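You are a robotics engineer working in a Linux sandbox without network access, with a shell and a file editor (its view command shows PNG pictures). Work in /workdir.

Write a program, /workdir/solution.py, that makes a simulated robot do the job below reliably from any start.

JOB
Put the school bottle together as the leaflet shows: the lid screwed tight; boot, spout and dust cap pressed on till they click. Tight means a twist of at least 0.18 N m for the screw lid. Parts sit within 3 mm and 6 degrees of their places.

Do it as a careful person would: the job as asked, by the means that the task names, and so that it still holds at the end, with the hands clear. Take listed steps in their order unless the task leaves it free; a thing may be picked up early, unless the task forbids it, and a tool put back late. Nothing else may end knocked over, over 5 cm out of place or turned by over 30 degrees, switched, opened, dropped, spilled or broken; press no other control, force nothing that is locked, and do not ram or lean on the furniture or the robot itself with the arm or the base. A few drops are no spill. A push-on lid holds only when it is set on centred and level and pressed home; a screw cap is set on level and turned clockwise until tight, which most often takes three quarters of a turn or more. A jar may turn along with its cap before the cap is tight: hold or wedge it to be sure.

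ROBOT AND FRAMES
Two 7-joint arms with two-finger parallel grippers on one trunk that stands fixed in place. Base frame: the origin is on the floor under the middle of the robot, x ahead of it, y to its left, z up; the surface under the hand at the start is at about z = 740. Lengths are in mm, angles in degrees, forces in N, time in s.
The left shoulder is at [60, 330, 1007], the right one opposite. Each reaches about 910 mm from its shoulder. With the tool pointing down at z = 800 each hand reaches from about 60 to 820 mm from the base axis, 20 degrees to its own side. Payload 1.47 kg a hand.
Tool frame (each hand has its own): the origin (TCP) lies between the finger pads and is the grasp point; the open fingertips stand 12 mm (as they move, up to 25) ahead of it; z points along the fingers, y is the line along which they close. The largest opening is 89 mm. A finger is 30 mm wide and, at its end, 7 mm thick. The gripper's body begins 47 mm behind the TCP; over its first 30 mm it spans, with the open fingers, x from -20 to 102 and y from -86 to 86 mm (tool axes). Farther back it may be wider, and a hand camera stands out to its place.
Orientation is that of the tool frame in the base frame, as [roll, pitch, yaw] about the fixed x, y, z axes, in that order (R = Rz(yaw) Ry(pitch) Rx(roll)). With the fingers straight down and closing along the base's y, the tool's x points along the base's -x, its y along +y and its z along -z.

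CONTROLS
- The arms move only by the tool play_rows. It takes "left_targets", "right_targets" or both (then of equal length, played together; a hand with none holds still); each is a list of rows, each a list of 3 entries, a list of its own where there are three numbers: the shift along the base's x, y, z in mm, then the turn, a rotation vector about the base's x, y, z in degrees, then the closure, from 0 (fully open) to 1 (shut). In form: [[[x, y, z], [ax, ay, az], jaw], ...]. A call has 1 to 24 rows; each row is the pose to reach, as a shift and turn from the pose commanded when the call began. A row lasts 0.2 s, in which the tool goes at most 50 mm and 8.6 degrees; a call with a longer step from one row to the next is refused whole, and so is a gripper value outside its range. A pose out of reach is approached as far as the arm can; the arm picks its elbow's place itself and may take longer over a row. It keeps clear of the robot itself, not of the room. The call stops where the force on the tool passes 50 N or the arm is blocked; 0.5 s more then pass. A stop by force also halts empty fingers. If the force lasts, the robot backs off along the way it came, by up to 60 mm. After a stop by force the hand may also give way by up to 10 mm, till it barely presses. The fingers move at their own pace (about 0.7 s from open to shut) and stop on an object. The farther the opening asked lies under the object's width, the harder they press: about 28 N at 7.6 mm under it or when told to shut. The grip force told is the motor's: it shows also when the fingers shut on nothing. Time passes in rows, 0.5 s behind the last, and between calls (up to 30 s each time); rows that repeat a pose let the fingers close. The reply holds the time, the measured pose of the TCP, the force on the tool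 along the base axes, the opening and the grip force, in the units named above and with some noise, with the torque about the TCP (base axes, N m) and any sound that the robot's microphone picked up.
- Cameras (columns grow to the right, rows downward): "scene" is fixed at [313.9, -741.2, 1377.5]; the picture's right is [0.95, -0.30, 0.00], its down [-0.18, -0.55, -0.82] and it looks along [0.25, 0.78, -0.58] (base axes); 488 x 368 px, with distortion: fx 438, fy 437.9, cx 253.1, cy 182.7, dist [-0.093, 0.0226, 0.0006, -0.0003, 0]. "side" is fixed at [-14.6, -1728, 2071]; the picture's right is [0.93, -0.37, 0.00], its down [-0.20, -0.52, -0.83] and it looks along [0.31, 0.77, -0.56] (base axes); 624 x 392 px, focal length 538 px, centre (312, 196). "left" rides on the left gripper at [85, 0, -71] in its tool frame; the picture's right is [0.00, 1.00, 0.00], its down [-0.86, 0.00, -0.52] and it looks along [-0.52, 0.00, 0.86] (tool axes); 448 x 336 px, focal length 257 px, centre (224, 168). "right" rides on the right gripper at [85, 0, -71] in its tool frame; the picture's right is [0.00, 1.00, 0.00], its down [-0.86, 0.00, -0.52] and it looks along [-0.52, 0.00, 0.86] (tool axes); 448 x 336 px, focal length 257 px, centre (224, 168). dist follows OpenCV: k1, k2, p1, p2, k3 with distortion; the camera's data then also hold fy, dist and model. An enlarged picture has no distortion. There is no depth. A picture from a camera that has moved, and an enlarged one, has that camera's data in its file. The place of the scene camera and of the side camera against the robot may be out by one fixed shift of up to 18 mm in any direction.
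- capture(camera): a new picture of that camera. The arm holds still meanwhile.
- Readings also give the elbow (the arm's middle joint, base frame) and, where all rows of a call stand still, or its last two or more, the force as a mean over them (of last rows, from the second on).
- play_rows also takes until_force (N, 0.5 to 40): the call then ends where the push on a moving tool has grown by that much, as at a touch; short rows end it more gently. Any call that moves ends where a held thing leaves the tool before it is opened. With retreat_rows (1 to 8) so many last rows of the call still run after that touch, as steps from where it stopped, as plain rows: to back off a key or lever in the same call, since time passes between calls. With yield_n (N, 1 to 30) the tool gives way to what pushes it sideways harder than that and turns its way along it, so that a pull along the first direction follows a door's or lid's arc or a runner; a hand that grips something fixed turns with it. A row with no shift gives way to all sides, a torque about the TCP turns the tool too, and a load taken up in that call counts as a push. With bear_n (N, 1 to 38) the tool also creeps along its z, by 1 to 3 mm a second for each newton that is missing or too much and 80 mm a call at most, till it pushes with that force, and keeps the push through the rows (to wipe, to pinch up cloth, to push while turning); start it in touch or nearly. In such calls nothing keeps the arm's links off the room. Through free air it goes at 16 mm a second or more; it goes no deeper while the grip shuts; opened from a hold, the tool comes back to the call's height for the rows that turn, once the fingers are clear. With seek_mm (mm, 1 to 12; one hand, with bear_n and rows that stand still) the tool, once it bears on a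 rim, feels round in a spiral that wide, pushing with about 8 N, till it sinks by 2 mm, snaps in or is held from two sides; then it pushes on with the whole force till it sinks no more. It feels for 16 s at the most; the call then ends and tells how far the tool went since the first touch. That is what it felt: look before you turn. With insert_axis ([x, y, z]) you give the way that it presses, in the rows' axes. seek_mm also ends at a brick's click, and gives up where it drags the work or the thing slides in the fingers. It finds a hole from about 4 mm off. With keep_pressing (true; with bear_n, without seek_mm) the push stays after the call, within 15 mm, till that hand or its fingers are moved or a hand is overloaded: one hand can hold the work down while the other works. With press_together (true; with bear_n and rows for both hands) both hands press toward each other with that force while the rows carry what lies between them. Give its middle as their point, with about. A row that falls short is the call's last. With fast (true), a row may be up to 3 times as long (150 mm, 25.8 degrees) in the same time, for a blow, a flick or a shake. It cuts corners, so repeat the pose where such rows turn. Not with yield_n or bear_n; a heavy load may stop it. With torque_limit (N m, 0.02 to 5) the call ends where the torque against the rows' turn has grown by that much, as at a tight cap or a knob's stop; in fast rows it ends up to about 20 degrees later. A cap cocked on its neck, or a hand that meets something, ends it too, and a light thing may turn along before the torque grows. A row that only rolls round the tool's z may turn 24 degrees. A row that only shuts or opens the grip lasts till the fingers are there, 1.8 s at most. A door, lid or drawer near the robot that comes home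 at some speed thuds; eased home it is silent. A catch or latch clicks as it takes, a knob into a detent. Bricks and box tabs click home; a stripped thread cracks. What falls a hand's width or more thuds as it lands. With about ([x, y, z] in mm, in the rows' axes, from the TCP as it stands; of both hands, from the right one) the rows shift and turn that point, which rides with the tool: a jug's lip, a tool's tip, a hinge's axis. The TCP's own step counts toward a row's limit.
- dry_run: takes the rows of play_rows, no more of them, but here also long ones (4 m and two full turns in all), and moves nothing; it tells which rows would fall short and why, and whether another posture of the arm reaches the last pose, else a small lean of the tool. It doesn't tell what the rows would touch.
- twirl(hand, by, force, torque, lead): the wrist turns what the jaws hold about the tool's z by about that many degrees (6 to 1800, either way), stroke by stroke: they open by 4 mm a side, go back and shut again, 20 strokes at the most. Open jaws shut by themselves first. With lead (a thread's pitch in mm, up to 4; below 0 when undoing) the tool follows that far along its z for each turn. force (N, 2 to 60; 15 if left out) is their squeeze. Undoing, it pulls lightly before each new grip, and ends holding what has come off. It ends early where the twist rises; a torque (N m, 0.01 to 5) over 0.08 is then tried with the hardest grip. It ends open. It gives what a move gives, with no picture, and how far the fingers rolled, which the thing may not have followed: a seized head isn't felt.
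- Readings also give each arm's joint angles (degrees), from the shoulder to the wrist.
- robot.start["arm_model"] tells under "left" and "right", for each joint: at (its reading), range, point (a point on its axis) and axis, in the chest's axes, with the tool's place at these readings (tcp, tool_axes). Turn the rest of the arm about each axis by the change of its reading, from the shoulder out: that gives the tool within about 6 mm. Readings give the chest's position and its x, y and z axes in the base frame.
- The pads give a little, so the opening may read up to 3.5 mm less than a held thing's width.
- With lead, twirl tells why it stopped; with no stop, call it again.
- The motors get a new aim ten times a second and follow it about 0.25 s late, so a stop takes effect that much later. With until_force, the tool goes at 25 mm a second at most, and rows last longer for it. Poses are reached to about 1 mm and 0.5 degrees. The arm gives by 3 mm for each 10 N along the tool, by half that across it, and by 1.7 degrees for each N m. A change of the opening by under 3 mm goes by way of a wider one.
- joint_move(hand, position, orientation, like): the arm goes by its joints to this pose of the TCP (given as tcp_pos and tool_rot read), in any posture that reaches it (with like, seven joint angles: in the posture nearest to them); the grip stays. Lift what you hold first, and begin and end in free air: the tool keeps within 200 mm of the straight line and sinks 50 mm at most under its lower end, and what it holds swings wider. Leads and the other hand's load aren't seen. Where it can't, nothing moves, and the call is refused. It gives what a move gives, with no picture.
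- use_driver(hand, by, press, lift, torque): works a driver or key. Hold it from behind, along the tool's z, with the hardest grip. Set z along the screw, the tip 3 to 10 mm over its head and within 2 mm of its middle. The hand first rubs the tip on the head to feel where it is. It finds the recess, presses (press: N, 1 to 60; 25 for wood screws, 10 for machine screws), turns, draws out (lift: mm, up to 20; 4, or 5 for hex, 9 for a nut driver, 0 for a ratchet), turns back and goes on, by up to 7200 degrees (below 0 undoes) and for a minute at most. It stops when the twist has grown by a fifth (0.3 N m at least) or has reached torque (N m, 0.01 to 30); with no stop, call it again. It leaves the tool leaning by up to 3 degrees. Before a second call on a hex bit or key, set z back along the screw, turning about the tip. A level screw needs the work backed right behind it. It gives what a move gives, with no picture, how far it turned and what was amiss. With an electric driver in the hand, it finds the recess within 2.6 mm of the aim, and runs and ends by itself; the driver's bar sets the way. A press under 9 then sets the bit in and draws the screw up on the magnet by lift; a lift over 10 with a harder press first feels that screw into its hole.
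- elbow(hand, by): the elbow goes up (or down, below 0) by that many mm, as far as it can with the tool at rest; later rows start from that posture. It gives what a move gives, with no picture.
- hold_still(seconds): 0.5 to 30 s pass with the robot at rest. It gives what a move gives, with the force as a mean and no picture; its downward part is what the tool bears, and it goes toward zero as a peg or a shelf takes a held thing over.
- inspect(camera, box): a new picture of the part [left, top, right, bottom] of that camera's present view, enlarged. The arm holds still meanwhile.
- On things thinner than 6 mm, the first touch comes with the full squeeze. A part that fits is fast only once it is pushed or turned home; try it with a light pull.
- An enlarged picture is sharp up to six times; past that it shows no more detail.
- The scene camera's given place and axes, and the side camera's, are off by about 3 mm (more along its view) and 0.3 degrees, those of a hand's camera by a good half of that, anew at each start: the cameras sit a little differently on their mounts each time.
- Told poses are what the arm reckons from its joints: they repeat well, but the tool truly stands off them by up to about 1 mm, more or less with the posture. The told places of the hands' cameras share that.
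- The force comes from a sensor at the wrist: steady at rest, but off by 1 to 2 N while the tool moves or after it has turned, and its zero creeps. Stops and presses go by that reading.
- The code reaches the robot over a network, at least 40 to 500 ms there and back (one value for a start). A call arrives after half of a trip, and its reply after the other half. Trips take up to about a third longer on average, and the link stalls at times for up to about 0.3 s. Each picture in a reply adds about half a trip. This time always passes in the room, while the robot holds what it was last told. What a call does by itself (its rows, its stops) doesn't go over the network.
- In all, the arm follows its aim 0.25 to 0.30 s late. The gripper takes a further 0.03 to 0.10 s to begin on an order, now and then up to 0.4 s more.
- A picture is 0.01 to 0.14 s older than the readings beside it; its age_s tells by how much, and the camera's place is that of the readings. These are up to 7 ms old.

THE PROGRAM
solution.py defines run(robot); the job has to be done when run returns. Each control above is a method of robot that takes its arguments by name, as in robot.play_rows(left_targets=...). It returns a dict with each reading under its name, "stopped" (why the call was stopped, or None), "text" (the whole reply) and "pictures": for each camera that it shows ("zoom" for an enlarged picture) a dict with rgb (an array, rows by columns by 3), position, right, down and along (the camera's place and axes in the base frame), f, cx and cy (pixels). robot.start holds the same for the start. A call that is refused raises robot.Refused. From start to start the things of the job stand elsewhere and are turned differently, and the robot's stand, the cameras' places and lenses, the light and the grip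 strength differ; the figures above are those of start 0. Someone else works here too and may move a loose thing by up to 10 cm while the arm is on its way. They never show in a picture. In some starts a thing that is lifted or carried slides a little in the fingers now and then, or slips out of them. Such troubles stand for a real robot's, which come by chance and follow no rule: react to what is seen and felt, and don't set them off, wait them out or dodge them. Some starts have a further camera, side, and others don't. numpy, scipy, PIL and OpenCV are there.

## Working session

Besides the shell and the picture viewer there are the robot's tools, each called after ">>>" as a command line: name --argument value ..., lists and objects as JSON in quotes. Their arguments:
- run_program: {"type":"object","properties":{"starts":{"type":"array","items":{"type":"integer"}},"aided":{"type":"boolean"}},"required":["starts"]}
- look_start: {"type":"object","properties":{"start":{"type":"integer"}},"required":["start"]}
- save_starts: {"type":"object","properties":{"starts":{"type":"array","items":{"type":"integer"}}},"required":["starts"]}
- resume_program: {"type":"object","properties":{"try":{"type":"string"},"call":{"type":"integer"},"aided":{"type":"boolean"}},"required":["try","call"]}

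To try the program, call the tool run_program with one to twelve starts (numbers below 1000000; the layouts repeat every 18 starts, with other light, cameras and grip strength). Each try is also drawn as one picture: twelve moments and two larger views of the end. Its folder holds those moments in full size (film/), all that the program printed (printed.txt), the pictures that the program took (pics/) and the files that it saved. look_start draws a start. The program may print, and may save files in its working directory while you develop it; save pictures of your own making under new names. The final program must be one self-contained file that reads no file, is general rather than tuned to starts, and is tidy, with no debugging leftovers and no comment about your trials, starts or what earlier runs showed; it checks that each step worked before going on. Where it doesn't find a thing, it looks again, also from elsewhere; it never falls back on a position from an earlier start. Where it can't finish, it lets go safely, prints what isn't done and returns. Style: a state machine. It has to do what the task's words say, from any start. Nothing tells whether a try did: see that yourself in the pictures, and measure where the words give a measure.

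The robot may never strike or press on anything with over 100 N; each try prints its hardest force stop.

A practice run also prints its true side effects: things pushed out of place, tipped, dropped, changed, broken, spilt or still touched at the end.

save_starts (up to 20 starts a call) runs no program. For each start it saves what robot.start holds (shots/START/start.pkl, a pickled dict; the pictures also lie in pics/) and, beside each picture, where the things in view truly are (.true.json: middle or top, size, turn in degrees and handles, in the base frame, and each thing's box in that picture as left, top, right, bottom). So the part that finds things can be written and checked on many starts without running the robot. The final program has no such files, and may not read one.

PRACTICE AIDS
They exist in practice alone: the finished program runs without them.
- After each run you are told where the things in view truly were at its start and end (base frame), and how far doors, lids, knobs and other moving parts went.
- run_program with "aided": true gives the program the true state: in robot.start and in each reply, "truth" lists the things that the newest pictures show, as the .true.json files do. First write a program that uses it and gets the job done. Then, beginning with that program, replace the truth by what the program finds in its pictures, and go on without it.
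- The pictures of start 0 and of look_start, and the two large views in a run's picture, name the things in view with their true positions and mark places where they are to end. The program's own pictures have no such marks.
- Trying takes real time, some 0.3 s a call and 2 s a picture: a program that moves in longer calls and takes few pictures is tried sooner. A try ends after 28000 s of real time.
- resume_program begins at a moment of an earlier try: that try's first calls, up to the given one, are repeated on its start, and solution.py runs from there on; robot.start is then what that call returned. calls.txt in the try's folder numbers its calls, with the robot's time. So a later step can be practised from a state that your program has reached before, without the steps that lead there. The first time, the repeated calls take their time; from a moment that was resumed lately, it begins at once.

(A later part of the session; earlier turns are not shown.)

```bash
cd /workdir; cat src/70_job.py
```

```text
# ---------------------------------------------------------------- the job

class State(Enum):
    SURVEY = auto()
    CALIBRATE = auto()
    PLAN = auto()
    APPROACH = auto()
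    GRASP = auto()
    CARRY = auto()
    SET_ON = auto()
    CHECK = auto()
    PRESS = auto()
    STEADY = auto()
    SCREW = auto()
    PUT_DOWN = auto()
    RECOVER = auto()
    RESCUE = auto()
    FIND_STACK = auto()
    MAKE_ROOM = auto()
    MOVE_STACK = auto()
    GIVE_UP = auto()
    LET_GO = auto()
    FINISH = auto()
    END = auto()


WAY_OUT = {State.GIVE_UP: State.LET_GO, State.LET_GO: State.FINISH, State.FINISH: State.END}

# Where the hands look from: x, y, and the heading of the tool's x, which the camera looks away from.
STATIONS = (("left", 520, 230, 90), ("right", 520, -270, -90), ("right", 420, -140, -150), ("right", 600, -150, -40),
            ("right", 520, -230, 90), ("right", 480, -480, 90), ("left", 420, 110, 150), ("left", 600, 150, 40),
            ("left", 520, 190, -90), ("left", 480, 440, -90))
STATION_HEIGHT = 1100.0
SNAG_PUSH = 7.0  # a part that needs more than this on the way to its place has jammed
MOST_JAMS = 3  # with one grip
MOST_ATTEMPTS = 24  # plans, recoveries and searches at one step


class Job:
    def __init__(self, robot):
        self.link = Link(robot)
        self.arms = {side: Arm(self.link, side) for side in ("left", "right")}
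        self.arm = self.arms["left"]  # the arm at work
        self.holder = None  # the arm that steadies the bottle
        self.scene = Scene()
        self.errand = None  # a step whose part is only to be laid aside
        self.grip = None  # where the tool takes the part
        self.placing = None  # where the tool is when the part sits
        self.pressed = False  # whether the part has been pushed with the fingertips
        self.lid_tight = False
        self.finished = 0  # steps that are done and checked
        self.attempts = [0] * len(STEPS)
        self.jams = 0

    def run(self):
        state = State.SURVEY
        while state is not State.END:
            if state in (State.PLAN, State.RECOVER, State.FIND_STACK):
                self.attempts[self.finished] += 1
                state = state if self.attempts[self.finished] <= MOST_ATTEMPTS else State.GIVE_UP
            try:
                state = getattr(self, state.name.lower())()
            except Setback as setback:
                print(f"{state.name}: {setback}")
                cramped = isinstance(setback, NoRoom) and state in (State.PLAN, State.STEADY)
                state = WAY_OUT.get(state, State.MAKE_ROOM if cramped else State.RECOVER)
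        missing = ", ".join(step.part.name for step in STEPS[self.finished:])
        print(f"Not done: {missing}." if missing else "The bottle is put together.")

    @property
    def step(self):
        return self.errand or STEPS[self.finished]

    # ------------------------------------------------------------ finding the parts

    def survey(self):
        """Looks over the table from one place after another until all loose parts are found."""
        scene, part, missing = self.scene, self.step.part, [step.part for step in STEPS[self.finished:]]
        for number, (side, x, y, yaw) in enumerate(STATIONS):
            if number >= 2 and not missing:
                break
            arm = self.take_turn(self.arms[side])
            arm.open(FULL_OPENING)
            arm.travel(arm.eased(Tool(np.array([x, y, STATION_HEIGHT]), turned(yaw * UP) @ TOOL_DOWN)), scene.ceiling)
            view = arm.look()
            scene.note_table(view)
            fits = {shape: self.spot(view, shape, shape.rests, 70 if number < 4 else 400) for shape in missing}
            if any(self.attempts) and fits.get(part) and fits[part].quality < SURE_FIT:
                fits[part] = self.examine(part, fits[part])
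            for shape, fit in fits.items():
                if fit and fit.quality > GOOD_FIT:
                    scene.note_part(shape, fit.pose)
                    missing.remove(shape)
        for shape in missing:
            scene.loose.pop(shape, None)
        if part in missing:
            self.attempts[self.finished] += MOST_ATTEMPTS // 2
            raise Setback(f"the {part.name} is nowhere to be seen")
        return State.PLAN if all(arm.calibrated for arm in self.arms.values()) else State.CALIBRATE

    def spot(self, view, shape, rests, beyond_edge=70):
        """The best fit, in an enlarged picture, of a part that is somewhere in a wide view."""
        def allowed(spot):
            return length((spot - view.position)[:2]) < 520 and self.scene.could_be_at(shape, spot, beyond_edge)

        fits = []
        for poses in guesses(view, shape, rests, allowed)[:3]:
            enlarged = self.arm.look_at(shape, poses[0], margin=20)
            fits.append(best_fit(refit([enlarged], shape, pose, height_doubt=0.3) for pose in poses))
            if fits[-1].quality > GOOD_FIT:
                return fits[-1]
        return best_fit(fits) if fits else None

    def examine(self, shape, doubtful):
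        """Measures a part from two sides, however it lies."""
        point = doubtful.pose.point(shape.middle)
        tour = min(([choose_vantage(self.scene, arm, point, 60 + shape.span, 0, twist) for twist in (-60, 60)]
                    for arm in self.arms.values()), key=total_cost)
        if total_cost(tour) >= IMPOSSIBLE:
            return doubtful
        views = self.look_around(tour, shape, doubtful.pose, margin=30)
        on_ends = [shape.resting(point, turned([tilt, 0, 0]) @ UP, raised)
                   for tilt, raised in shape.rests if tilt % 180 == 0]
        resting = best_fit(refit(views, shape, pose) for pose in [doubtful.pose] + on_ends)
        askew = fit_askew(views, shape, point, 90 if shape.bore else 180)
        return resting if resting.quality > askew.quality - 0.12 else askew

    def look_around(self, tour, shape, pose, margin=10):
        arm, views = self.take_turn(tour[0].arm), []
        for choice in tour:
            self.go(best_of([choice], f"to look at the {shape.name}").tool)
            views.append(arm.look_at(shape, pose, margin))
        return views

    def look_at(self, shape, pose, **options):
        view = self.arm.look_at(shape, pose, **options)
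        if shape is RING:  # the bottle's neck may hide its far side
            view.hidden |= view.hull_mask(clouds(BOTTLE, self.scene.fitted[BOTTLE])[-1:])
        return view

    def measure(self, shape, expected, doubt=8.0, least=GOOD_FIT):
        fit = refit([self.arm.look_at(shape, expected)], shape, expected, doubt)
        if fit.quality < least:
            raise Setback(f"the {shape.name} is not seen where it was")
        return fit.pose

    def calibrate(self):
        for arm in (self.arm, self.other(self.arm)):
            if not arm.calibrated:
                self.take_turn(arm)
                arm.mount, arm.calibrated = self.measure_mount(), True
        return State.SURVEY

    def measure_mount(self):
        """How the camera sits on the hand, from views of one part from all sides."""
        arm, scene = self.arm, self.scene
        first = 115 if arm.twist > 0 else -115
        stances = ((170, 40, first), (80, 10, first), (80, 10, 0), (80, 10, -first), (215, -20, -first))
        tours = [(shape, [choose_vantage(scene, arm, pose.point(shape.middle), *stance) for stance in stances])
                 for shape, pose in scene.loose.items() if shape in (BOOT, SEAL, LID, CAP) and pose.tilt < 2]
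        tours.sort(key=lambda pair: total_cost(pair[1]))
        shape, tour = tours[self.attempts[0] // 2 % len(tours)]
        views = self.look_around(tour, shape, scene.loose[shape])

        def remount(values):
            for view in views:
                view.remount(values[6:])

        spreads = (8, 8, 0.3, 0.05, 0.05, 0.05) + (2, 2, 3, 0.2, 0.2, 0.3)
        fit = fit_outline(views, shape, loosened(scene.loose[shape], 0), spreads, prepare=remount)
        if fit.quality < GOOD_FIT:
            raise Setback(f"the views of the {shape.name} do not agree")
        return fit.values[6:]

    # ------------------------------------------------------------ picking a part up

    def plan(self):
        scene, part = self.scene, self.step.part
        if part in scene.fitted:
            return State.STEADY
        if part not in scene.loose or not all(arm.calibrated for arm in self.arms.values()):
            return State.SURVEY
        if part is BOOT:
            scene.site = choose_site(scene, self.arms.values(), BOOT)
            if length((scene.site - scene.loose[BOOT].foot)[:2]) < 3:
                del scene.loose[BOOT]
                scene.fitted[BOOT] = scene.seated(0)
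                return self.advance()
        if all(reach_at(arm, scene.site) < 12 for arm in self.arms.values()):
            raise NoRoom("the stack stands too far away")
        choice = choose_grip(scene, [self.arm, self.other(self.arm)], self.step)
        self.take_turn(choice.arm)
        self.grip = choice.tool
        return State.APPROACH

    def approach(self):
        """Lines up over the part and measures it from there."""
        self.arm.open(self.step.opening)
        self.arm.travel(self.arm.eased(self.grip.backed(STANDOFF)), self.scene.ceiling)
        return State.GRASP if self.aim_grip(doubt=8) else State.PLAN

    def aim_grip(self, doubt, **options):
        """Moves the planned grip to where the part is now seen; false if that is too far for the plan to hold."""
        part, old = self.step.part, self.grip
        expected = self.scene.loose[part]
        view = self.look_at(part, expected, **options)
        fit = refit([view], part, expected, doubt)
        if fit.quality < SURE_FIT and part.lowest(expected) < TABLE_Z + 30:
            others = guesses(view, part, part.rests, lambda spot: length(spot - expected.point(part.middle)) < 40)
            fit = best_fit([fit] + [refit([view], part, pose) for poses in others[:1] for pose in poses])
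        if fit.quality < (FAIR_FIT if part is BOTTLE else GOOD_FIT):
            raise Setback(f"the {part.name} is not seen where it was")
        self.scene.note_part(part, fit.pose)
        self.grip = old.holding(old.relative(expected), fit.pose)
        return length(self.grip.position - old.position) < 8 and angle_between(expected.axis, fit.pose.axis) < 15

    def grasp(self):
        arm, step, scene, part = self.arm, self.step, self.scene, self.step.part
        near = self.grip.shifted(2.5 * (scene.loose[part].axis + UP))
        arm.move(near.backed(STANDOFF - 12))
        arm.move(near, stride=5, until_force=8)
        if not self.aim_grip(doubt=3, at_load=True):
            raise Setback(f"the {part.name} is not between the fingers")
        arm.move(self.grip)
        arm.settle(self.grip)
        arm.open(0)
        if not arm.grips(step.width):
            raise Setback(f"the fingers stopped at {arm.opening:.0f} mm, which is not the {part.name}'s width")
        seen = arm.tool.relative(scene.loose.pop(part))
        arm.held, arm.in_hand = part, replace(seen, foot=seen.foot * [1, 0, 1], axis=unit(seen.axis * [1, 0, 1]))
        arm.held_width, self.jams, self.link.clicked = arm.opening, 0, False
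        if self.pressed and self.holds_fast():
            self.link.clicked = True
            arm.release(step.opening, STANDOFF)
            return State.CHECK
        self.pressed = False
        arm.move(arm.aim.shifted(26 * UP), stride=6)
        return State.CARRY

    # ------------------------------------------------------------ fitting it

    def carry(self):
        """Brings the part beside the top of the stack, and measures the stack from there."""
        arm, step, scene = self.arm, self.step, self.scene
        choice = choose_placing(scene, arm, step, arm.in_hand, arm.tool.position)
        blocks_view = step.part is BOTTLE and arm.in_hand.axis[0] < -0.35
        if self.errand or blocks_view or choice.cost >= NEW_GRIP_COST:
            return State.PUT_DOWN
        self.placing = choice.tool
        if step.onto:
            if angle_between(self.placing.z, -UP) < 25:
                aside = 66 if step.part is BOTTLE else 50
                beside = self.over_stack().shifted(-aside * unit(rejected(self.placing.x, UP)))
            else:
                beside = self.vantage(110 - min(step.part.span, 35), 45)
            arm.follow(scene.low_route(arm, arm.eased(beside)))
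            mark = SEEN_FROM_ABOVE.get(step.onto, step.onto)
            fit = refit([arm.look_at(mark, scene.fitted[step.onto])], mark, scene.fitted[step.onto])
            if fit.quality < (FAIR_FIT if mark is MOUTH else GOOD_FIT):
                return State.FIND_STACK
            scene.move_site(fit.pose.point(mark.middle))
        return State.SET_ON

    def set_on(self):
        arm, step, scene = self.arm, self.step, self.scene
        arm.follow(scene.low_route(arm, self.over_stack()))
        self.measure_load()
        arm.move(self.over_stack(6), stride=4, until_force=8)
        arm.settle(self.over_stack(6))
        gap = self.lower(self.placing, step.push)
        if not self.link.clicked and gap > (4 if step.clicks else 9):
            raise Setback(f"the {step.part.name} stops {gap:.0f} mm above its place")
        arm.release(step.opening, STANDOFF)
        return State.CHECK

    def over_stack(self, gap=22):
        """The tool's pose that has the part's foot that far above the stack."""
        self.placing = self.placing.holding(self.arm.in_hand, self.scene.seated(self.step.seat))
        return self.placing.shifted(UP * (self.scene.stack_top + gap - TABLE_Z - self.step.seat))

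    def measure_load(self):
        """Follows a part that has slid or turned between the pads."""
        arm, part, pivot = self.arm, self.step.part, self.step.grip_low + 5
        view = arm.look_at(part, arm.load, at_load=True)
        tool, expected = arm.tool, arm.load
        spreads = (4, 0.5, 4, 3 if part.height < 10 else 0.5, 4, 0.5)
        starts = [loosened(expected, pivot, tool.rotation)(np.array([0, 0, 0, 0, angle, 0]))
                  for angle in np.unique(np.linspace(0, arm.droop, 8))]
        fit = max((fit_outline([view], part, loosened(start, pivot, tool.rotation), spreads) for start in starts),
                  key=lambda fit: fit.quality - 0.02 * abs(fit.values[4]))
        slid = np.abs((fit.pose.point(pivot) - expected.point(pivot)) @ tool.rotation)
        swung = angle_between(fit.pose.axis, expected.axis) > (1.5 if part.height > 100 else 5)
        if fit.quality > FAIR_FIT and (slid[0] > 1.2 or slid[2] > 1.8 or swung):
            arm.in_hand = tool.relative(fit.pose)

    def lower(self, goal, push, overshoot=8):
        """Goes down in small steps until the load is felt to sit or heard to click; tells how far above the goal."""
        arm = self.arm
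        start, unloaded = arm.tool.position[2], arm.push
        for _ in range(90):
            gap, felt = arm.tool.position[2] - goal.position[2], arm.push - unloaded
< truncated lines 302-312 >
...its place but has not clicked."""
        arm, scene, part = self.arm, self.scene, self.step.part
        opening = 30 if part is BOTTLE else 0
        tools = grips_around(Pose(scene.loose[part].foot, UP), opening, part.height, 0)
        touch = cheapest(scene, arm, tools, 0.0, opening, scene.obstacles(part, *scene.fitted)).tool
        self.go(touch.backed(40))
        arm.open(opening)
        arm.move(touch.backed(6), stride=10)
        self.pressed = True
        del scene.loose[part]
        self.lower(touch, FIRM_PUSH)
        arm.move(arm.tool)
        arm.move(arm.aim.backed(40), stride=10)
        arm.open(self.step.opening)
        return State.CHECK

    def holds_fast(self):
        """A light pull on the gripped part: if it is fast, the one under it is seen to come along."""
        arm, under, gripped = self.arm, self.step.onto, self.arm.aim
        pose, rises = self.scene.fitted[under], []
        for lift in (6, 0):
            arm.move(gripped.shifted(lift * UP), stride=2)
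            fit = fit_outline([arm.look_at(under, pose)], under, lambda values: pose.shifted(values * UP), [5])
            rises.append(fit.values[0])
        return rises[0] - rises[1] > 3

    def check(self):
        """Looks from two places whether the part sits where it belongs."""
        step, scene, part = self.step, self.scene, self.step.part
        shape = SEEN_FROM_ABOVE.get(part, part)
        expected = scene.seated(LID_TIGHT_SEAT if part is LID and self.lid_tight else step.seat)
        views = []
        for aside in (0, 70):
            self.go(self.vantage(max(expected.foot[2] + part.height - scene.stack_top, 0) + 55, aside))
            views.append(self.look_at(shape, expected, margin=14))
        fit = fit_outline(views, shape, loosened(expected, shape.middle), (4, 4, 4, 4, 4, 0.01))
        if fit.quality < 0.7:
            fit = best_fit([fit, fit_askew(views, shape, expected.point(shape.middle + 8), 50)])
        off = fit.pose.point(shape.middle) - expected.point(shape.middle)
        if fit.quality < GOOD_FIT or length(off) > 35:
            return State.FIND_STACK
        lowest = LID_TIGHT_SEAT - step.seat if part is LID and not self.lid_tight else 0
        lined_up = length(off[:2]) < 8 and fit.pose.tilt < 5.5
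        in_place = lined_up and lowest - 5 < off[2] < 2.8
        sits = self.link.clicked if step.clicks else in_place or self.lid_tight
        if not sits:
            print(f"CHECK: the {part.name} is loose, {off[2]:.1f} mm above its place, tilted by {fit.pose.tilt:.0f}")
            scene.note_part(part, fit.pose)
            return State.PRESS if step.clicks and lined_up and off[2] < 6 and not self.pressed else State.PLAN
        scene.move_site(fit.pose.point(shape.middle))
        scene.fitted[part] = scene.seated(expected.foot[2] - TABLE_Z, fit.pose.loop)
        return State.PLAN if part is LID and not (self.lid_tight and in_place) else self.advance()

    def advance(self):
        self.finished += 1
        self.link.clicked = self.pressed = False
        return State.PLAN if self.finished < len(STEPS) else State.FINISH

    # ------------------------------------------------------------ screwing the lid

    def steady(self):
        """One hand takes the bottle from the side, so that it cannot turn along with the lid."""
        self.take_bottle(choose_hold(self.scene, self.arms.values()))
        self.arm = self.other(self.holder)
        return State.SCREW

    def take_bottle(self, choice):
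        arm, expected = self.take_turn(choice.arm), self.scene.fitted[BOTTLE]
        self.park(arm)
        arm.open(FULL_OPENING)
        arm.travel(choice.tool.backed(1.5 * STANDOFF), self.scene.ceiling)
        if length(self.measure(BODY, expected, least=0.3).foot - expected.foot) > 8:
            raise Setback("the bottle is not seen where it was")
        self.holder = arm
        arm.move(choice.tool, stride=5, until_force=8)
        arm.settle(choice.tool)
        arm.open(0)
        if not arm.grips(STEP_OF[BOTTLE].width):
            raise Setback("the hand has not got the bottle")

    def screw(self):
        """Screws the lid tight; one that has come tight above its seat is undone for a new try."""
        arm, scene, step = self.arm, self.scene, self.step
        grip = choose_turning(scene, arm).tool
        arm.open(step.opening)
        arm.travel(arm.eased(grip.backed(STANDOFF)), scene.ceiling + 40)
        pose = self.measure(LID, scene.fitted[LID])
        grip = grip.shifted(at_height(pose.foot - scene.site, 0))
        scene.move_site(pose.foot)
        arm.move(grip.backed(45))
        arm.move(grip, stride=5, until_force=8)
        arm.settle(grip)
        if self.lid_tight:
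            self.lid_tight = False
            arm.twirl(by=-540, force=40, lead=-THREAD_PITCH)
        else:
            self.tighten()
        arm.release(step.opening, STANDOFF)
        self.let_bottle_go()
        del scene.fitted[LID]
        return State.CHECK

    def tighten(self):
        for _ in range(3):
            if self.arm.twirl(by=720, torque=TIGHTENING_TORQUE, lead=THREAD_PITCH):
                break
        torque = self.try_lid()
        if torque < PROOF_TORQUE:
            raise Setback(f"the lid bears only {torque:.2f} N m")
        print(f"The lid bears {torque:.2f} N m.")
        self.lid_tight = True

    def try_lid(self):
        """The twist that the lid bears when it is turned on by a few degrees."""
        arm = self.arm
        unloaded, torque = arm.reading("ft_torque")[2], 0.0
        arm.open(0)
        for _ in range(8):
            if torque > PROOF_TORQUE or not arm.grips(STEP_OF[LID].width):
                break
            arm.move(Tool(arm.aim.position, turned(-0.7 * UP) @ arm.aim.rotation))
            torque = arm.reading("ft_torque")[2] - unloaded
        return torque

    def let_bottle_go(self):
        holder = self.holder
        self.park(self.other(holder))
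        self.arm, self.holder = holder, None
        holder.release(FULL_OPENING, 1.5 * STANDOFF)

    # ------------------------------------------------------------ when something has gone wrong

    def recover(self):
        """Gets the hands clear, with the part if they still have it."""
        arm, scene, part = self.arm, self.scene, STEPS[self.finished].part
        arm.aim = arm.tool
        if arm.has_load and not self.link.clicked:
            return State.RESCUE if arm.slipped else self.recover_load()
        self.free_hands()
        self.errand = None
        self.take_turn(self.arm)
        scene.fitted.pop(part, None)
        return State.CHECK if scene.fitted and part not in scene.loose else State.FIND_STACK

    def recover_load(self):
        arm = self.arm
        self.jams += 1
        arm.follow(self.scene.low_route(arm, arm.aim)[:1])
        self.take_turn(arm)
        self.measure_load()
        return State.CARRY if self.jams < MOST_JAMS else State.PUT_DOWN

    def rescue(self):
        """A part that the fingers have caught again is barely held. The tall bottle is stood up right there."""
        arm, part = self.arm, self.step.part
        arm.held_width, self.jams = arm.opening, MOST_JAMS
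        self.measure_hanging_load()
        top = arm.load.point(part.height)
        spot = self.scene.free_spot(top, part.radius + 18)
        if part is not BOTTLE or arm.load.tilt > 30 or length((spot - top)[:2]) > 30:
            return State.PUT_DOWN
        resting = arm.tool.holding(arm.in_hand, Pose(spot, UP))
        arm.move(Tool(at_height(resting.position, arm.tool.position[2] + 4), resting.rotation), stride=5)
        return self.leave_on_table(resting)

    def measure_hanging_load(self):
        """Finds how a part hangs that has slid down the fingers; if that doesn't show, it counts as hanging lowest."""
        arm, part = self.arm, self.step.part
        tips_at = dot(fingertip(arm.opening) * UP - arm.in_hand.foot, arm.in_hand.axis)
        arm.in_hand = arm.in_hand.shifted((tips_at - part.height - 5) * arm.in_hand.axis)
        view = arm.look_at(part, arm.load, at_load=True)
        hung = loosened(arm.load, part.height, arm.tool.rotation)
        starts = [hung(np.array([0, 0, -rise, about_x, about_y, 0]))
                  for rise, about_x, about_y in itertools.product((8, 24), (-12, 0, 12), (-12, 0, 12))]
        fits = [fit_outline([view], part, loosened(start, part.height), (8, 8, 10, 10, 10, 10)) for start in starts]
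        covers = [np.sum((view.patches(part) - 0.4) * silhouette(view, part, fit.pose)) for fit in fits]
        fit = fits[np.argmax(covers)]  # by area, as the edges of a print would mislead
        if max(covers) > 0 and fit.quality > 0.2:
            arm.in_hand = arm.tool.relative(fit.pose)

    def free_hands(self):
        arm = self.arm
        low = arm.tool.position[2] < self.scene.ceiling + 60
        with suppress(OutOfReach):
            arm.release(max(arm.opening, self.step.opening), STANDOFF if low and arm is not self.holder else 0)
        if self.holder:
            self.let_bottle_go()

    def find_stack(self):
        """Finds the stack again; the part in work may be on it, in the hand or lying about."""
        arm, scene, old = self.arm, self.scene, self.scene.site
        found = self.search_stack() if scene.fitted else old
        if found is None and arm.held:  # the load may hide it
            self.put_down()
            return State.FIND_STACK
        if found is None:
            return State.SURVEY
        scene.move_site(found)
        if arm.held:
            return State.CARRY
        return State.CHECK if self.step.part not in scene.loose and length(scene.site - old) > 5 else State.SURVEY

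    def search_stack(self):
        """Where one of the stack's parts is seen at its height; far from the old site it takes a better fit."""
        scene, step = self.scene, self.step
        lies_apart = step.part in scene.loose and scene.off_site(scene.loose[step.part]) > 35
        parts = scene.fitted if self.arm.held or lies_apart else {**scene.fitted, step.part: scene.seated(step.seat)}
        for point in at_height(scene.site, scene.stack_top) + 50 * bearing(np.array([60, 180, 300])):
            self.go(choose_vantage(scene, self.arm, point, 150, -90).tool)
            view = self.arm.look()
            for part, pose in reversed(parts.items()):
                shape = SEEN_FROM_ASIDE.get(part, part)
                fit = self.spot(view, shape, ((0, shape.lowest(pose) - TABLE_Z),))
                least = FAIR_FIT if shape is BODY else GOOD_FIT
                if fit and fit.quality > least + 0.2 * (scene.off_site(fit.pose) > 130):
                    return fit.pose.foot
        print("FIND_STACK: the parts that are put together are not seen standing")
        return None

    def put_down(self):
        """Lays the held part on a free spot, from where it can be taken anew."""
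        arm, scene = self.arm, self.scene
        resting = choose_resting(scene, arm, choose_site(scene, self.arms.values(), arm.held)).tool
        arm.follow(scene.low_route(arm, resting.shifted(20 * UP)))
        return self.leave_on_table(resting)

    def leave_on_table(self, resting):
        arm, pose = self.arm, resting.carried(self.arm.in_hand)
        self.lower(resting, 1.5, overshoot=35)
        self.scene.note_part(arm.held, pose.shifted(UP * (TABLE_Z - arm.held.lowest(pose))))
        arm.release(arm.opening + FINGER_ROOM, STANDOFF)
        self.errand = None
        return State.PLAN

    def make_room(self):
        self.errand, self.pressed = choose_errand(self.scene, list(self.arms.values()), STEPS[self.finished]), False
        return State.PLAN if self.errand else State.MOVE_STACK

    def move_stack(self):
        """Takes the stack to a better place, as it stands in the way or out of reach."""
        scene, arms = self.scene, self.arms.values()
        shift = choose_site(scene, arms, BOOT) - scene.site
        if length(shift) < 15:
            raise Setback("there is no better place for the bottle")
        if BOTTLE not in scene.fitted:
            scene.fitted, self.finished = {}, 0
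            return State.SURVEY
        self.take_bottle(choose_slide(scene, arms, shift))
        for leg in (4 * UP, shift, -4 * UP):
            self.holder.move(self.holder.aim.shifted(leg), stride=5, until_force=15)
        scene.move_site(scene.site + shift)
        self.let_bottle_go()
        return State.PLAN

    def give_up(self):
        self.arm.aim = self.arm.tool
        if self.arm.has_load:
            self.put_down()
        return State.LET_GO

    def let_go(self):
        """Frees the hands; a part for which no spot was found is first lowered onto what is under it."""
        arm = self.arm
        if arm.has_load:
            drop = arm.held.lowest(arm.load) - TABLE_Z
            with suppress(Setback):
                arm.move(arm.tool.shifted(-drop * UP), stride=5, until_force=4)
        self.free_hands()
        return State.FINISH

    def finish(self):
        for arm in (self.arm, self.other(self.arm)):
            self.park(arm)
        return State.END

    # ------------------------------------------------------------ getting about

    def other(self, arm):
        return self.arms["right" if arm.side == "left" else "left"]

    def park(self, arm):
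        place = np.array([300.0, 470.0 * arm.sign, 1080.0])
        yaw = heading(place - arm.shoulder) + np.clip(arm.twist, -100, 100)
        goal = Tool(place, turned(yaw * UP) @ TOOL_DOWN)
        try:
            if length(arm.tool.position - place) > 60:
                arm.travel(goal, self.scene.ceiling)
        except OutOfReach:
            with suppress(OutOfReach):
                arm.move(Tool(at_height(arm.tool.position, STATION_HEIGHT), arm.tool.rotation))
            if arm.tool.position[2] < self.scene.ceiling + 90:
                raise
            arm.unwind(goal)
        if arm.wound_up:
            with suppress(Setback):
                arm.unwind(goal)

    def take_turn(self, arm):
        """Only one arm is over the table at a time."""
        self.park(self.other(arm))
        if arm.wound_up:
            self.park(arm)
        self.arm = arm
        return arm

    def vantage(self, distance, aside):
        top = at_height(self.scene.site, self.scene.stack_top)
        return best_of([choose_vantage(self.scene, self.arm, top, distance, aside)], "to look at the stack").tool

    def go(self, goal):
        """Moves the hand: straight where that is short and clear, else over the top."""
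        arm = self.arm
        path = arm.route(arm.tool, goal, stride=15)
        if length(goal.position - arm.tool.position) < 170 \
                and self.scene.clearance(path, arm.boxes, self.scene.obstacles()).min() > 12:
            arm.move(goal)
            arm.raise_elbow()
        else:
            arm.travel(goal, self.scene.ceiling)


def run(robot):
    Job(robot).run()
```

```bash
cd /workdir; cat src/00_head.py src/10_parts.py src/30_hand.py
```

```text
"""Puts the school bottle together: boot, carry ring, straw, sealing ring, lid, spout, dust cap.

Lengths are in mm, angles in degrees, forces in N and torques in N m, all in the base frame
unless a name says otherwise. Every part is a solid of revolution with a colour of its own;
its pose is the middle of its lower end and the direction of its axis.
"""
import itertools
import re
from contextlib import suppress
from dataclasses import dataclass, replace
from enum import Enum, auto
from functools import cached_property

import cv2
import numpy as np
from scipy import ndimage
from scipy.spatial import KDTree
from scipy.spatial.transform import Rotation

TABLE_Z = 740.0
UP = np.array([0.0, 0.0, 1.0])
TOOL_DOWN = np.diag([1.0, -1.0, -1.0])


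# ---------------------------------------------------------------- geometry

def unit(v):
    v = np.asarray(v, float)
    return v / np.maximum(np.linalg.norm(v, axis=-1, keepdims=True), 1e-9)


def length(v):
    return np.linalg.norm(v, axis=-1)


def dot(a, b):
    return np.sum(a * b, axis=-1)


def rejected(v, direction):
    """The part of v that is at right angles to a unit direction."""
    return v - dot(v, direction)[..., None] * direction


def turned(rotvec):
    return Rotation.from_rotvec(np.array(rotvec, float), degrees=True).as_matrix()


def rotvec_of(matrix):
    return Rotation.from_matrix(matrix).as_rotvec(degrees=True)


def angle_between(a, b):
    return np.degrees(np.arccos(np.clip(dot(unit(a), unit(b)), -1, 1)))


def swing(a, b):
    """The shortest rotation vector that takes direction a to direction b."""
    return unit(np.cross(a, b)) * angle_between(a, b)[..., None]


def bearing(angle):
    """The level unit vector(s) at that angle from the base's x."""
    angle = np.radians(angle)
    return np.stack([np.cos(angle), np.sin(angle), np.zeros_like(angle)], axis=-1)


def heading(v):
    return np.degrees(np.arctan2(v[..., 1], v[..., 0]))


def wrap(angle):
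    return (angle + 180) % 360 - 180


def at_height(point, z):
    return np.array([point[0], point[1], z], float)


def across(axis):
    """Two unit vectors at right angles to the axis and to each other."""
    first = unit(np.cross(axis, np.eye(3)[np.argmin(np.abs(axis))]))
    return first, np.cross(axis, first)


@dataclass(frozen=True)
class Pose:
    foot: np.ndarray
    axis: np.ndarray
    loop: np.ndarray = None  # the carry ring's loop points this way

    def point(self, height):
        return self.foot + np.multiply.outer(height, self.axis)

    def moved(self, rotation, shift):
        loop = None if self.loop is None else rotation @ self.loop
        return Pose(rotation @ self.foot + shift, rotation @ self.axis, loop)

    def shifted(self, shift):
        return replace(self, foot=self.foot + shift)

    @property
    def tilt(self):
        return angle_between(self.axis, UP)


# ---------------------------------------------------------------- the parts

@dataclass(frozen=True)
class Colour:
    """A ray in the plane of log(red / green), log(blue / green), from the table's own tint."""
    hue: float
    spread: float
    strength: float
    or_dark: bool = False


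NAVY = Colour(100, 26, 0.40)
PURPLE = Colour(50, 22, 0.40)
RED = Colour(-15, 20, 0.72)
ORANGE = Colour(-51, 15, 0.85)
YELLOW = Colour(-77, 15, 0.70)
GREEN = Colour(-111, 20, 0.65)
SKY = Colour(162, 28, 0.36)
WHITE = Colour(-45, 60, 0.13)
HOLLOW = replace(YELLOW, or_dark=True)


@dataclass(frozen=True)
class Shape:
    """Convex pieces on one axis, each a list of (radius, height) circles."""
    name: str
    colour: Colour
    pieces: tuple
    bare: tuple = ()  # pieces of another colour
    bore: float = 0.0  # radius of a hole that one sees through
    rests: tuple = ((0, 0),)  # how it may be found: the tilt of its axis, and how far above the table

    @cached_property
    def profile(self):
        return np.vstack(self.pieces + self.bare)

    @property
    def radius(self):
        return self.profile[:, 0].max()

    @property
    def height(self):
        return self.profile[:, 1].max()

    @property
    def middle(self):
        return (self.profile[:, 1].min() + self.height) / 2

    @property
    def span(self):
        """Radius of a ball round its middle that holds it."""
        return length(self.profile - [0, self.middle]).max()

    def lowest(self, pose):
        return np.min(pose.point(self.profile[:, 1])[:, 2] - self.profile[:, 0] * length(pose.axis[:2]))

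    def resting(self, spot, axis, raised=0.0):
        """Its pose with the middle over a spot, on the table or that far above it."""
        pose = Pose(spot - self.middle * axis, axis)
        return pose.shifted(UP * (TABLE_Z + raised - self.lowest(pose)))


def drum(radius, low, high):
    return (radius, low), (radius, high)


WAVE_HEIGHTS = np.arange(28, 52)  # of the print on the bottle
ON_PEG = 17.4  # the drying stand holds the two rings this far above the table


def tilts(*angles):
    return tuple((angle, 0) for angle in angles)


BOOT = Shape("boot", NAVY, (((31.5, 0), (32.1, 0.8), (32.1, 25.7)),), rests=tilts(0, 90))
BOTTLE = Shape("bottle", YELLOW, (((26.4, 0), (28, 2), (28, 120.6), (26.8, 121.6)),),
               bare=(drum(20, 121.6, 145.5),), rests=tilts(0, 90))
RING = Shape("carry ring", RED, (drum(26.95, 0, 8.1),), bore=21.5, rests=((0, ON_PEG), (0, 0)))
STRAW = Shape("straw", SKY, (drum(4, 0, 122), ((14.4, 122), (16.8, 125), (16.8, 129)), drum(20.15, 129, 132.1),
                             ((5.9, 132.1), (5.9, 148.7), (4.6, 150.1))), rests=tilts(83))
SEAL = Shape("sealing ring", ORANGE, (drum(19, 0, 4.5),), bore=7.0, rests=((0, ON_PEG), (0, 0)))
LID = Shape("lid", GREEN, (drum(25.95, 0, 25), drum(20.5, 25, 31), ((10, 31), (10, 40), (9, 41))),
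            rests=tilts(0, 90, 141, 180))
SPOUT = Shape("spout", WHITE, (drum(14.2, 0, 13), ((14.1, 13), (5.5, 18)), ((5.5, 18), (5, 30), (4, 31.1))),
              rests=tilts(0, 90, 118, 180))
CAP = Shape("dust cap", PURPLE, (((25, 0), (24.9, 42.5), (24, 44.4), (20.2, 47.6)),), rests=tilts(0, 90, 180))

MOUTH = Shape("bottle's mouth", HOLLOW, (((17.4, 145.3),),))
FLANGE = Shape("straw's flange", SKY, STRAW.pieces[2:])
BODY = replace(BOTTLE, name="bottle's body", pieces=(((28, 20.7),) + BOTTLE.pieces[0][2:],))
SEEN_FROM_ABOVE = {BOTTLE: MOUTH, STRAW: FLANGE}  # what shows of these parts once they are in the stack
SEEN_FROM_ASIDE = {BOTTLE: BODY, STRAW: FLANGE}


@dataclass(frozen=True)
class Step:
    """One picture of the leaflet."""
    part: Shape
    width: float  # of the part where it is gripped
    grip_low: float  # the fingers reach down to this height on the part
    pitches: tuple  # angles between fingers and axis, the best first; above 0 the camera is on the foot's side
    seat: float  # height of its foot above the table once it is set on
    onto: Shape = None  # the part of the stack that it is lined up with
    push: float = 1.5  # the most that it is pressed with
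    clicks: bool = False

    @property
    def opening(self):
        return self.width + FINGER_ROOM


FINGER_ROOM = 17.0  # the fingers open this much wider than a part
FIRM_PUSH = 30.0
ANY_PITCH = (0,) + tuple(sign * angle for angle in (4, 8, 13, 18, 30, 45, 60, 75, 90, 120) for sign in (-1, 1))
STEPS = (
    Step(BOOT, 64, 5, ANY_PITCH, 0),
    Step(BOTTLE, 56, 98, ANY_PITCH, 5, BOOT, push=12, clicks=True),
    Step(RING, 54, -0.2, (0,), 126.8, BOTTLE),
    Step(STRAW, 11.8, 134.2, (83, 90, 72, 60), 21.5, BOTTLE),
    Step(SEAL, 38, -3, (0,), 153.8, STRAW),
    Step(LID, 52, 6, ANY_PITCH, 143, SEAL, push=4.5),
    Step(SPOUT, 28.4, 2.5, ANY_PITCH, 168.7, LID, push=FIRM_PUSH, clicks=True),
    Step(CAP, 50, 16, ANY_PITCH, 162.7, LID, push=FIRM_PUSH, clicks=True),
)
STEP_OF = {step.part: step for step in STEPS}

# Grips that do for laying a part aside, though not for setting it on: the straw by its tube, the rings at a slant.
MAKESHIFTS = (*(replace(STEP_OF[STRAW], width=8, grip_low=low) for low in (84, 50, 16)),
              *(replace(STEP_OF[ring], grip_low=-4.5, pitches=ANY_PITCH) for ring in (RING, SEAL)))

LID_TIGHT_SEAT = 136.8
THREAD_PITCH = 4.0
TIGHTENING_TORQUE, PROOF_TORQUE = 0.40, 0.26


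# ---------------------------------------------------------------- the hand and the arm's reach

IMPOSSIBLE = 1000.0  # the cost of a pose that will not do
FULL_OPENING = 88.8
UPPER_ARM, FOREARM, FOREARM_KINK = 297.7, 351.2, 12.75
WRIST_OFFSET, WRIST_TO_TCP = 76.0, 247.0
CAMERA_PLACE = np.array([85.0, 0.0, -71.0])
CAMERA_AXES = np.array([[0.0, -0.8555, -0.5178], [1.0, 0.0, 0.0], [0.0, -0.5178, 0.8555]])
CAMERA_FOCAL, CAMERA_SIZE = 257.0, np.array([448, 336])


def fingertip(opening):
    """How far the fingertips stand ahead of the TCP; they swing on links as they close."""
    return 12.3 + 55 * (np.cos(np.arcsin(opening / 110 - 0.155)) - 0.76)


def hand_boxes(opening):
    """Boxes in the tool frame that hold the hand, the two fingertips first: box by axis by (low, high)."""
    half, tip = opening / 2, fingertip(opening)
    finger = [((-15, 15), (half, half + 8), (tip - 18, tip)),
              ((-16, 16), (half, half + 14), (tip - 42, tip - 18)),
              ((-16, 16), (half - 4, half + 26), (tip - 58, tip - 42)),
              ((-18, 18), (0, half + 43), (-90, tip - 58))]
    fingers = [box for x, y, z in finger for box in ((x, y, z), (x, (-y[1], -y[0]), z))]
    body = [((-25, 25), (-56, 56), (-90, -47)), ((-39, 39), (-56, 56), (-150, -90)),
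            ((-63, -30), (-23, 23), (-137, -85)), ((-48, 48), (-48, 48), (-295, -150))]
    camera = [((68, 113), (-16, 16), (-103, -62)), ((30, 90), (-7, 7), (-150, -85))]
    return np.array(fingers + body + camera, float)


def corners(boxes):
    return np.array([list(itertools.product(*box)) for box in boxes])


@dataclass(frozen=True)
class Tool:
    """A pose of a tool frame, or a whole array of them."""
    position: np.ndarray
    rotation: np.ndarray

    def __getitem__(self, index):
        return Tool(self.position[index], self.rotation[index])

    @property
    def x(self):
        return self.rotation[..., 0]

    @property
    def z(self):
        return self.rotation[..., 2]

    def shifted(self, shift):
        return Tool(self.position + shift, self.rotation)

    def outward(self, points):
        """Points of the tool frame in the base frame."""
        return points @ np.swapaxes(self.rotation, -1, -2) + self.position[..., None, :]

    def inward(self, points):
        return (points - self.position[..., None, :]) @ self.rotation

    def carried(self, pose):
        """A part's pose in the base frame, from its pose in the tool frame."""
        return pose.moved(self.rotation, self.position)

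    def relative(self, pose):
        return pose.moved(self.rotation.T, -self.rotation.T @ self.position)

    def backed(self, distance):
        return self.shifted(-distance * self.z)

    def holding(self, in_hand, pose):
        """The nearest pose of the tool that has a part, held as in_hand, at that pose."""
        rotation = turned(swing(self.rotation @ in_hand.axis, pose.axis)) @ self.rotation
        return Tool(pose.foot - rotation @ in_hand.foot, rotation)


def posture(shoulder, tool):
    """The arm with its elbow up: the reach it has to spare, the wrist's bend and the last joint's twist."""
    forearm = unit(tool.position - WRIST_TO_TCP * tool.z - shoulder)
    for _ in range(6):
        offset = unit(rejected(forearm, tool.z))
        wrist = tool.position - WRIST_TO_TCP * tool.z - WRIST_OFFSET * offset - shoulder
        far = length(wrist)
        at_wrist = np.arccos(np.clip((FOREARM ** 2 + far ** 2 - UPPER_ARM ** 2) / (2 * FOREARM * far), -1, 1))
        slope = np.arcsin(wrist[..., 2] / far) - at_wrist - np.radians(FOREARM_KINK)
        forearm = bearing(heading(wrist)) * np.cos(slope)[..., None] + UP * np.sin(slope)[..., None]
    twist = np.degrees(np.arctan2(dot(np.cross(tool.x, offset), tool.z), dot(tool.x, offset)))
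    return UPPER_ARM + FOREARM - far, angle_between(forearm, tool.z), twist


def shortfall(value, easy, least):
    """A cost: nothing from easy upward, 4 at the least that will do, and prohibitive below that."""
    return 4 * (np.maximum(easy - value, 0) / (easy - least)) ** 2 + IMPOSSIBLE * (value < least)


def strain(shoulder, tool):
    spare, bend, twist = posture(shoulder, tool)
    wrist = tool.position - WRIST_TO_TCP * tool.z
    on_own_side = np.sign(shoulder[1]) * wrist[..., 1]
    off_trunk = np.maximum(wrist[..., 0], on_own_side + 50)
    off_shoulder = length((tool.backed(100).position - shoulder)[..., :2])
    return (shortfall(spare, 40, 8) + shortfall(bend, 45, 22) + shortfall(-np.abs(twist), -135, -166)
            + shortfall(off_trunk, 300, 210) + shortfall(off_shoulder, 230, 200) + shortfall(on_own_side, -200, -270))


def path_between(start, end, extra_turns=0, stride=40.0):
    """Poses at even steps: the tool's z swings the short way while the tool rolls about it."""
    sway = swing(start.z, end.z)
    roll = rotvec_of((turned(sway) @ start.rotation).T @ end.rotation)[2] + 360 * extra_turns
    count = int(max(length(end.position - start.position) / stride, np.hypot(length(sway), roll) / 8)) + 1
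    share = np.arange(1, count + 1)[:, None] / count
    return Tool(start.position + share * (end.position - start.position),
                turned(share * sway) @ start.rotation @ turned(share * roll * UP))
```

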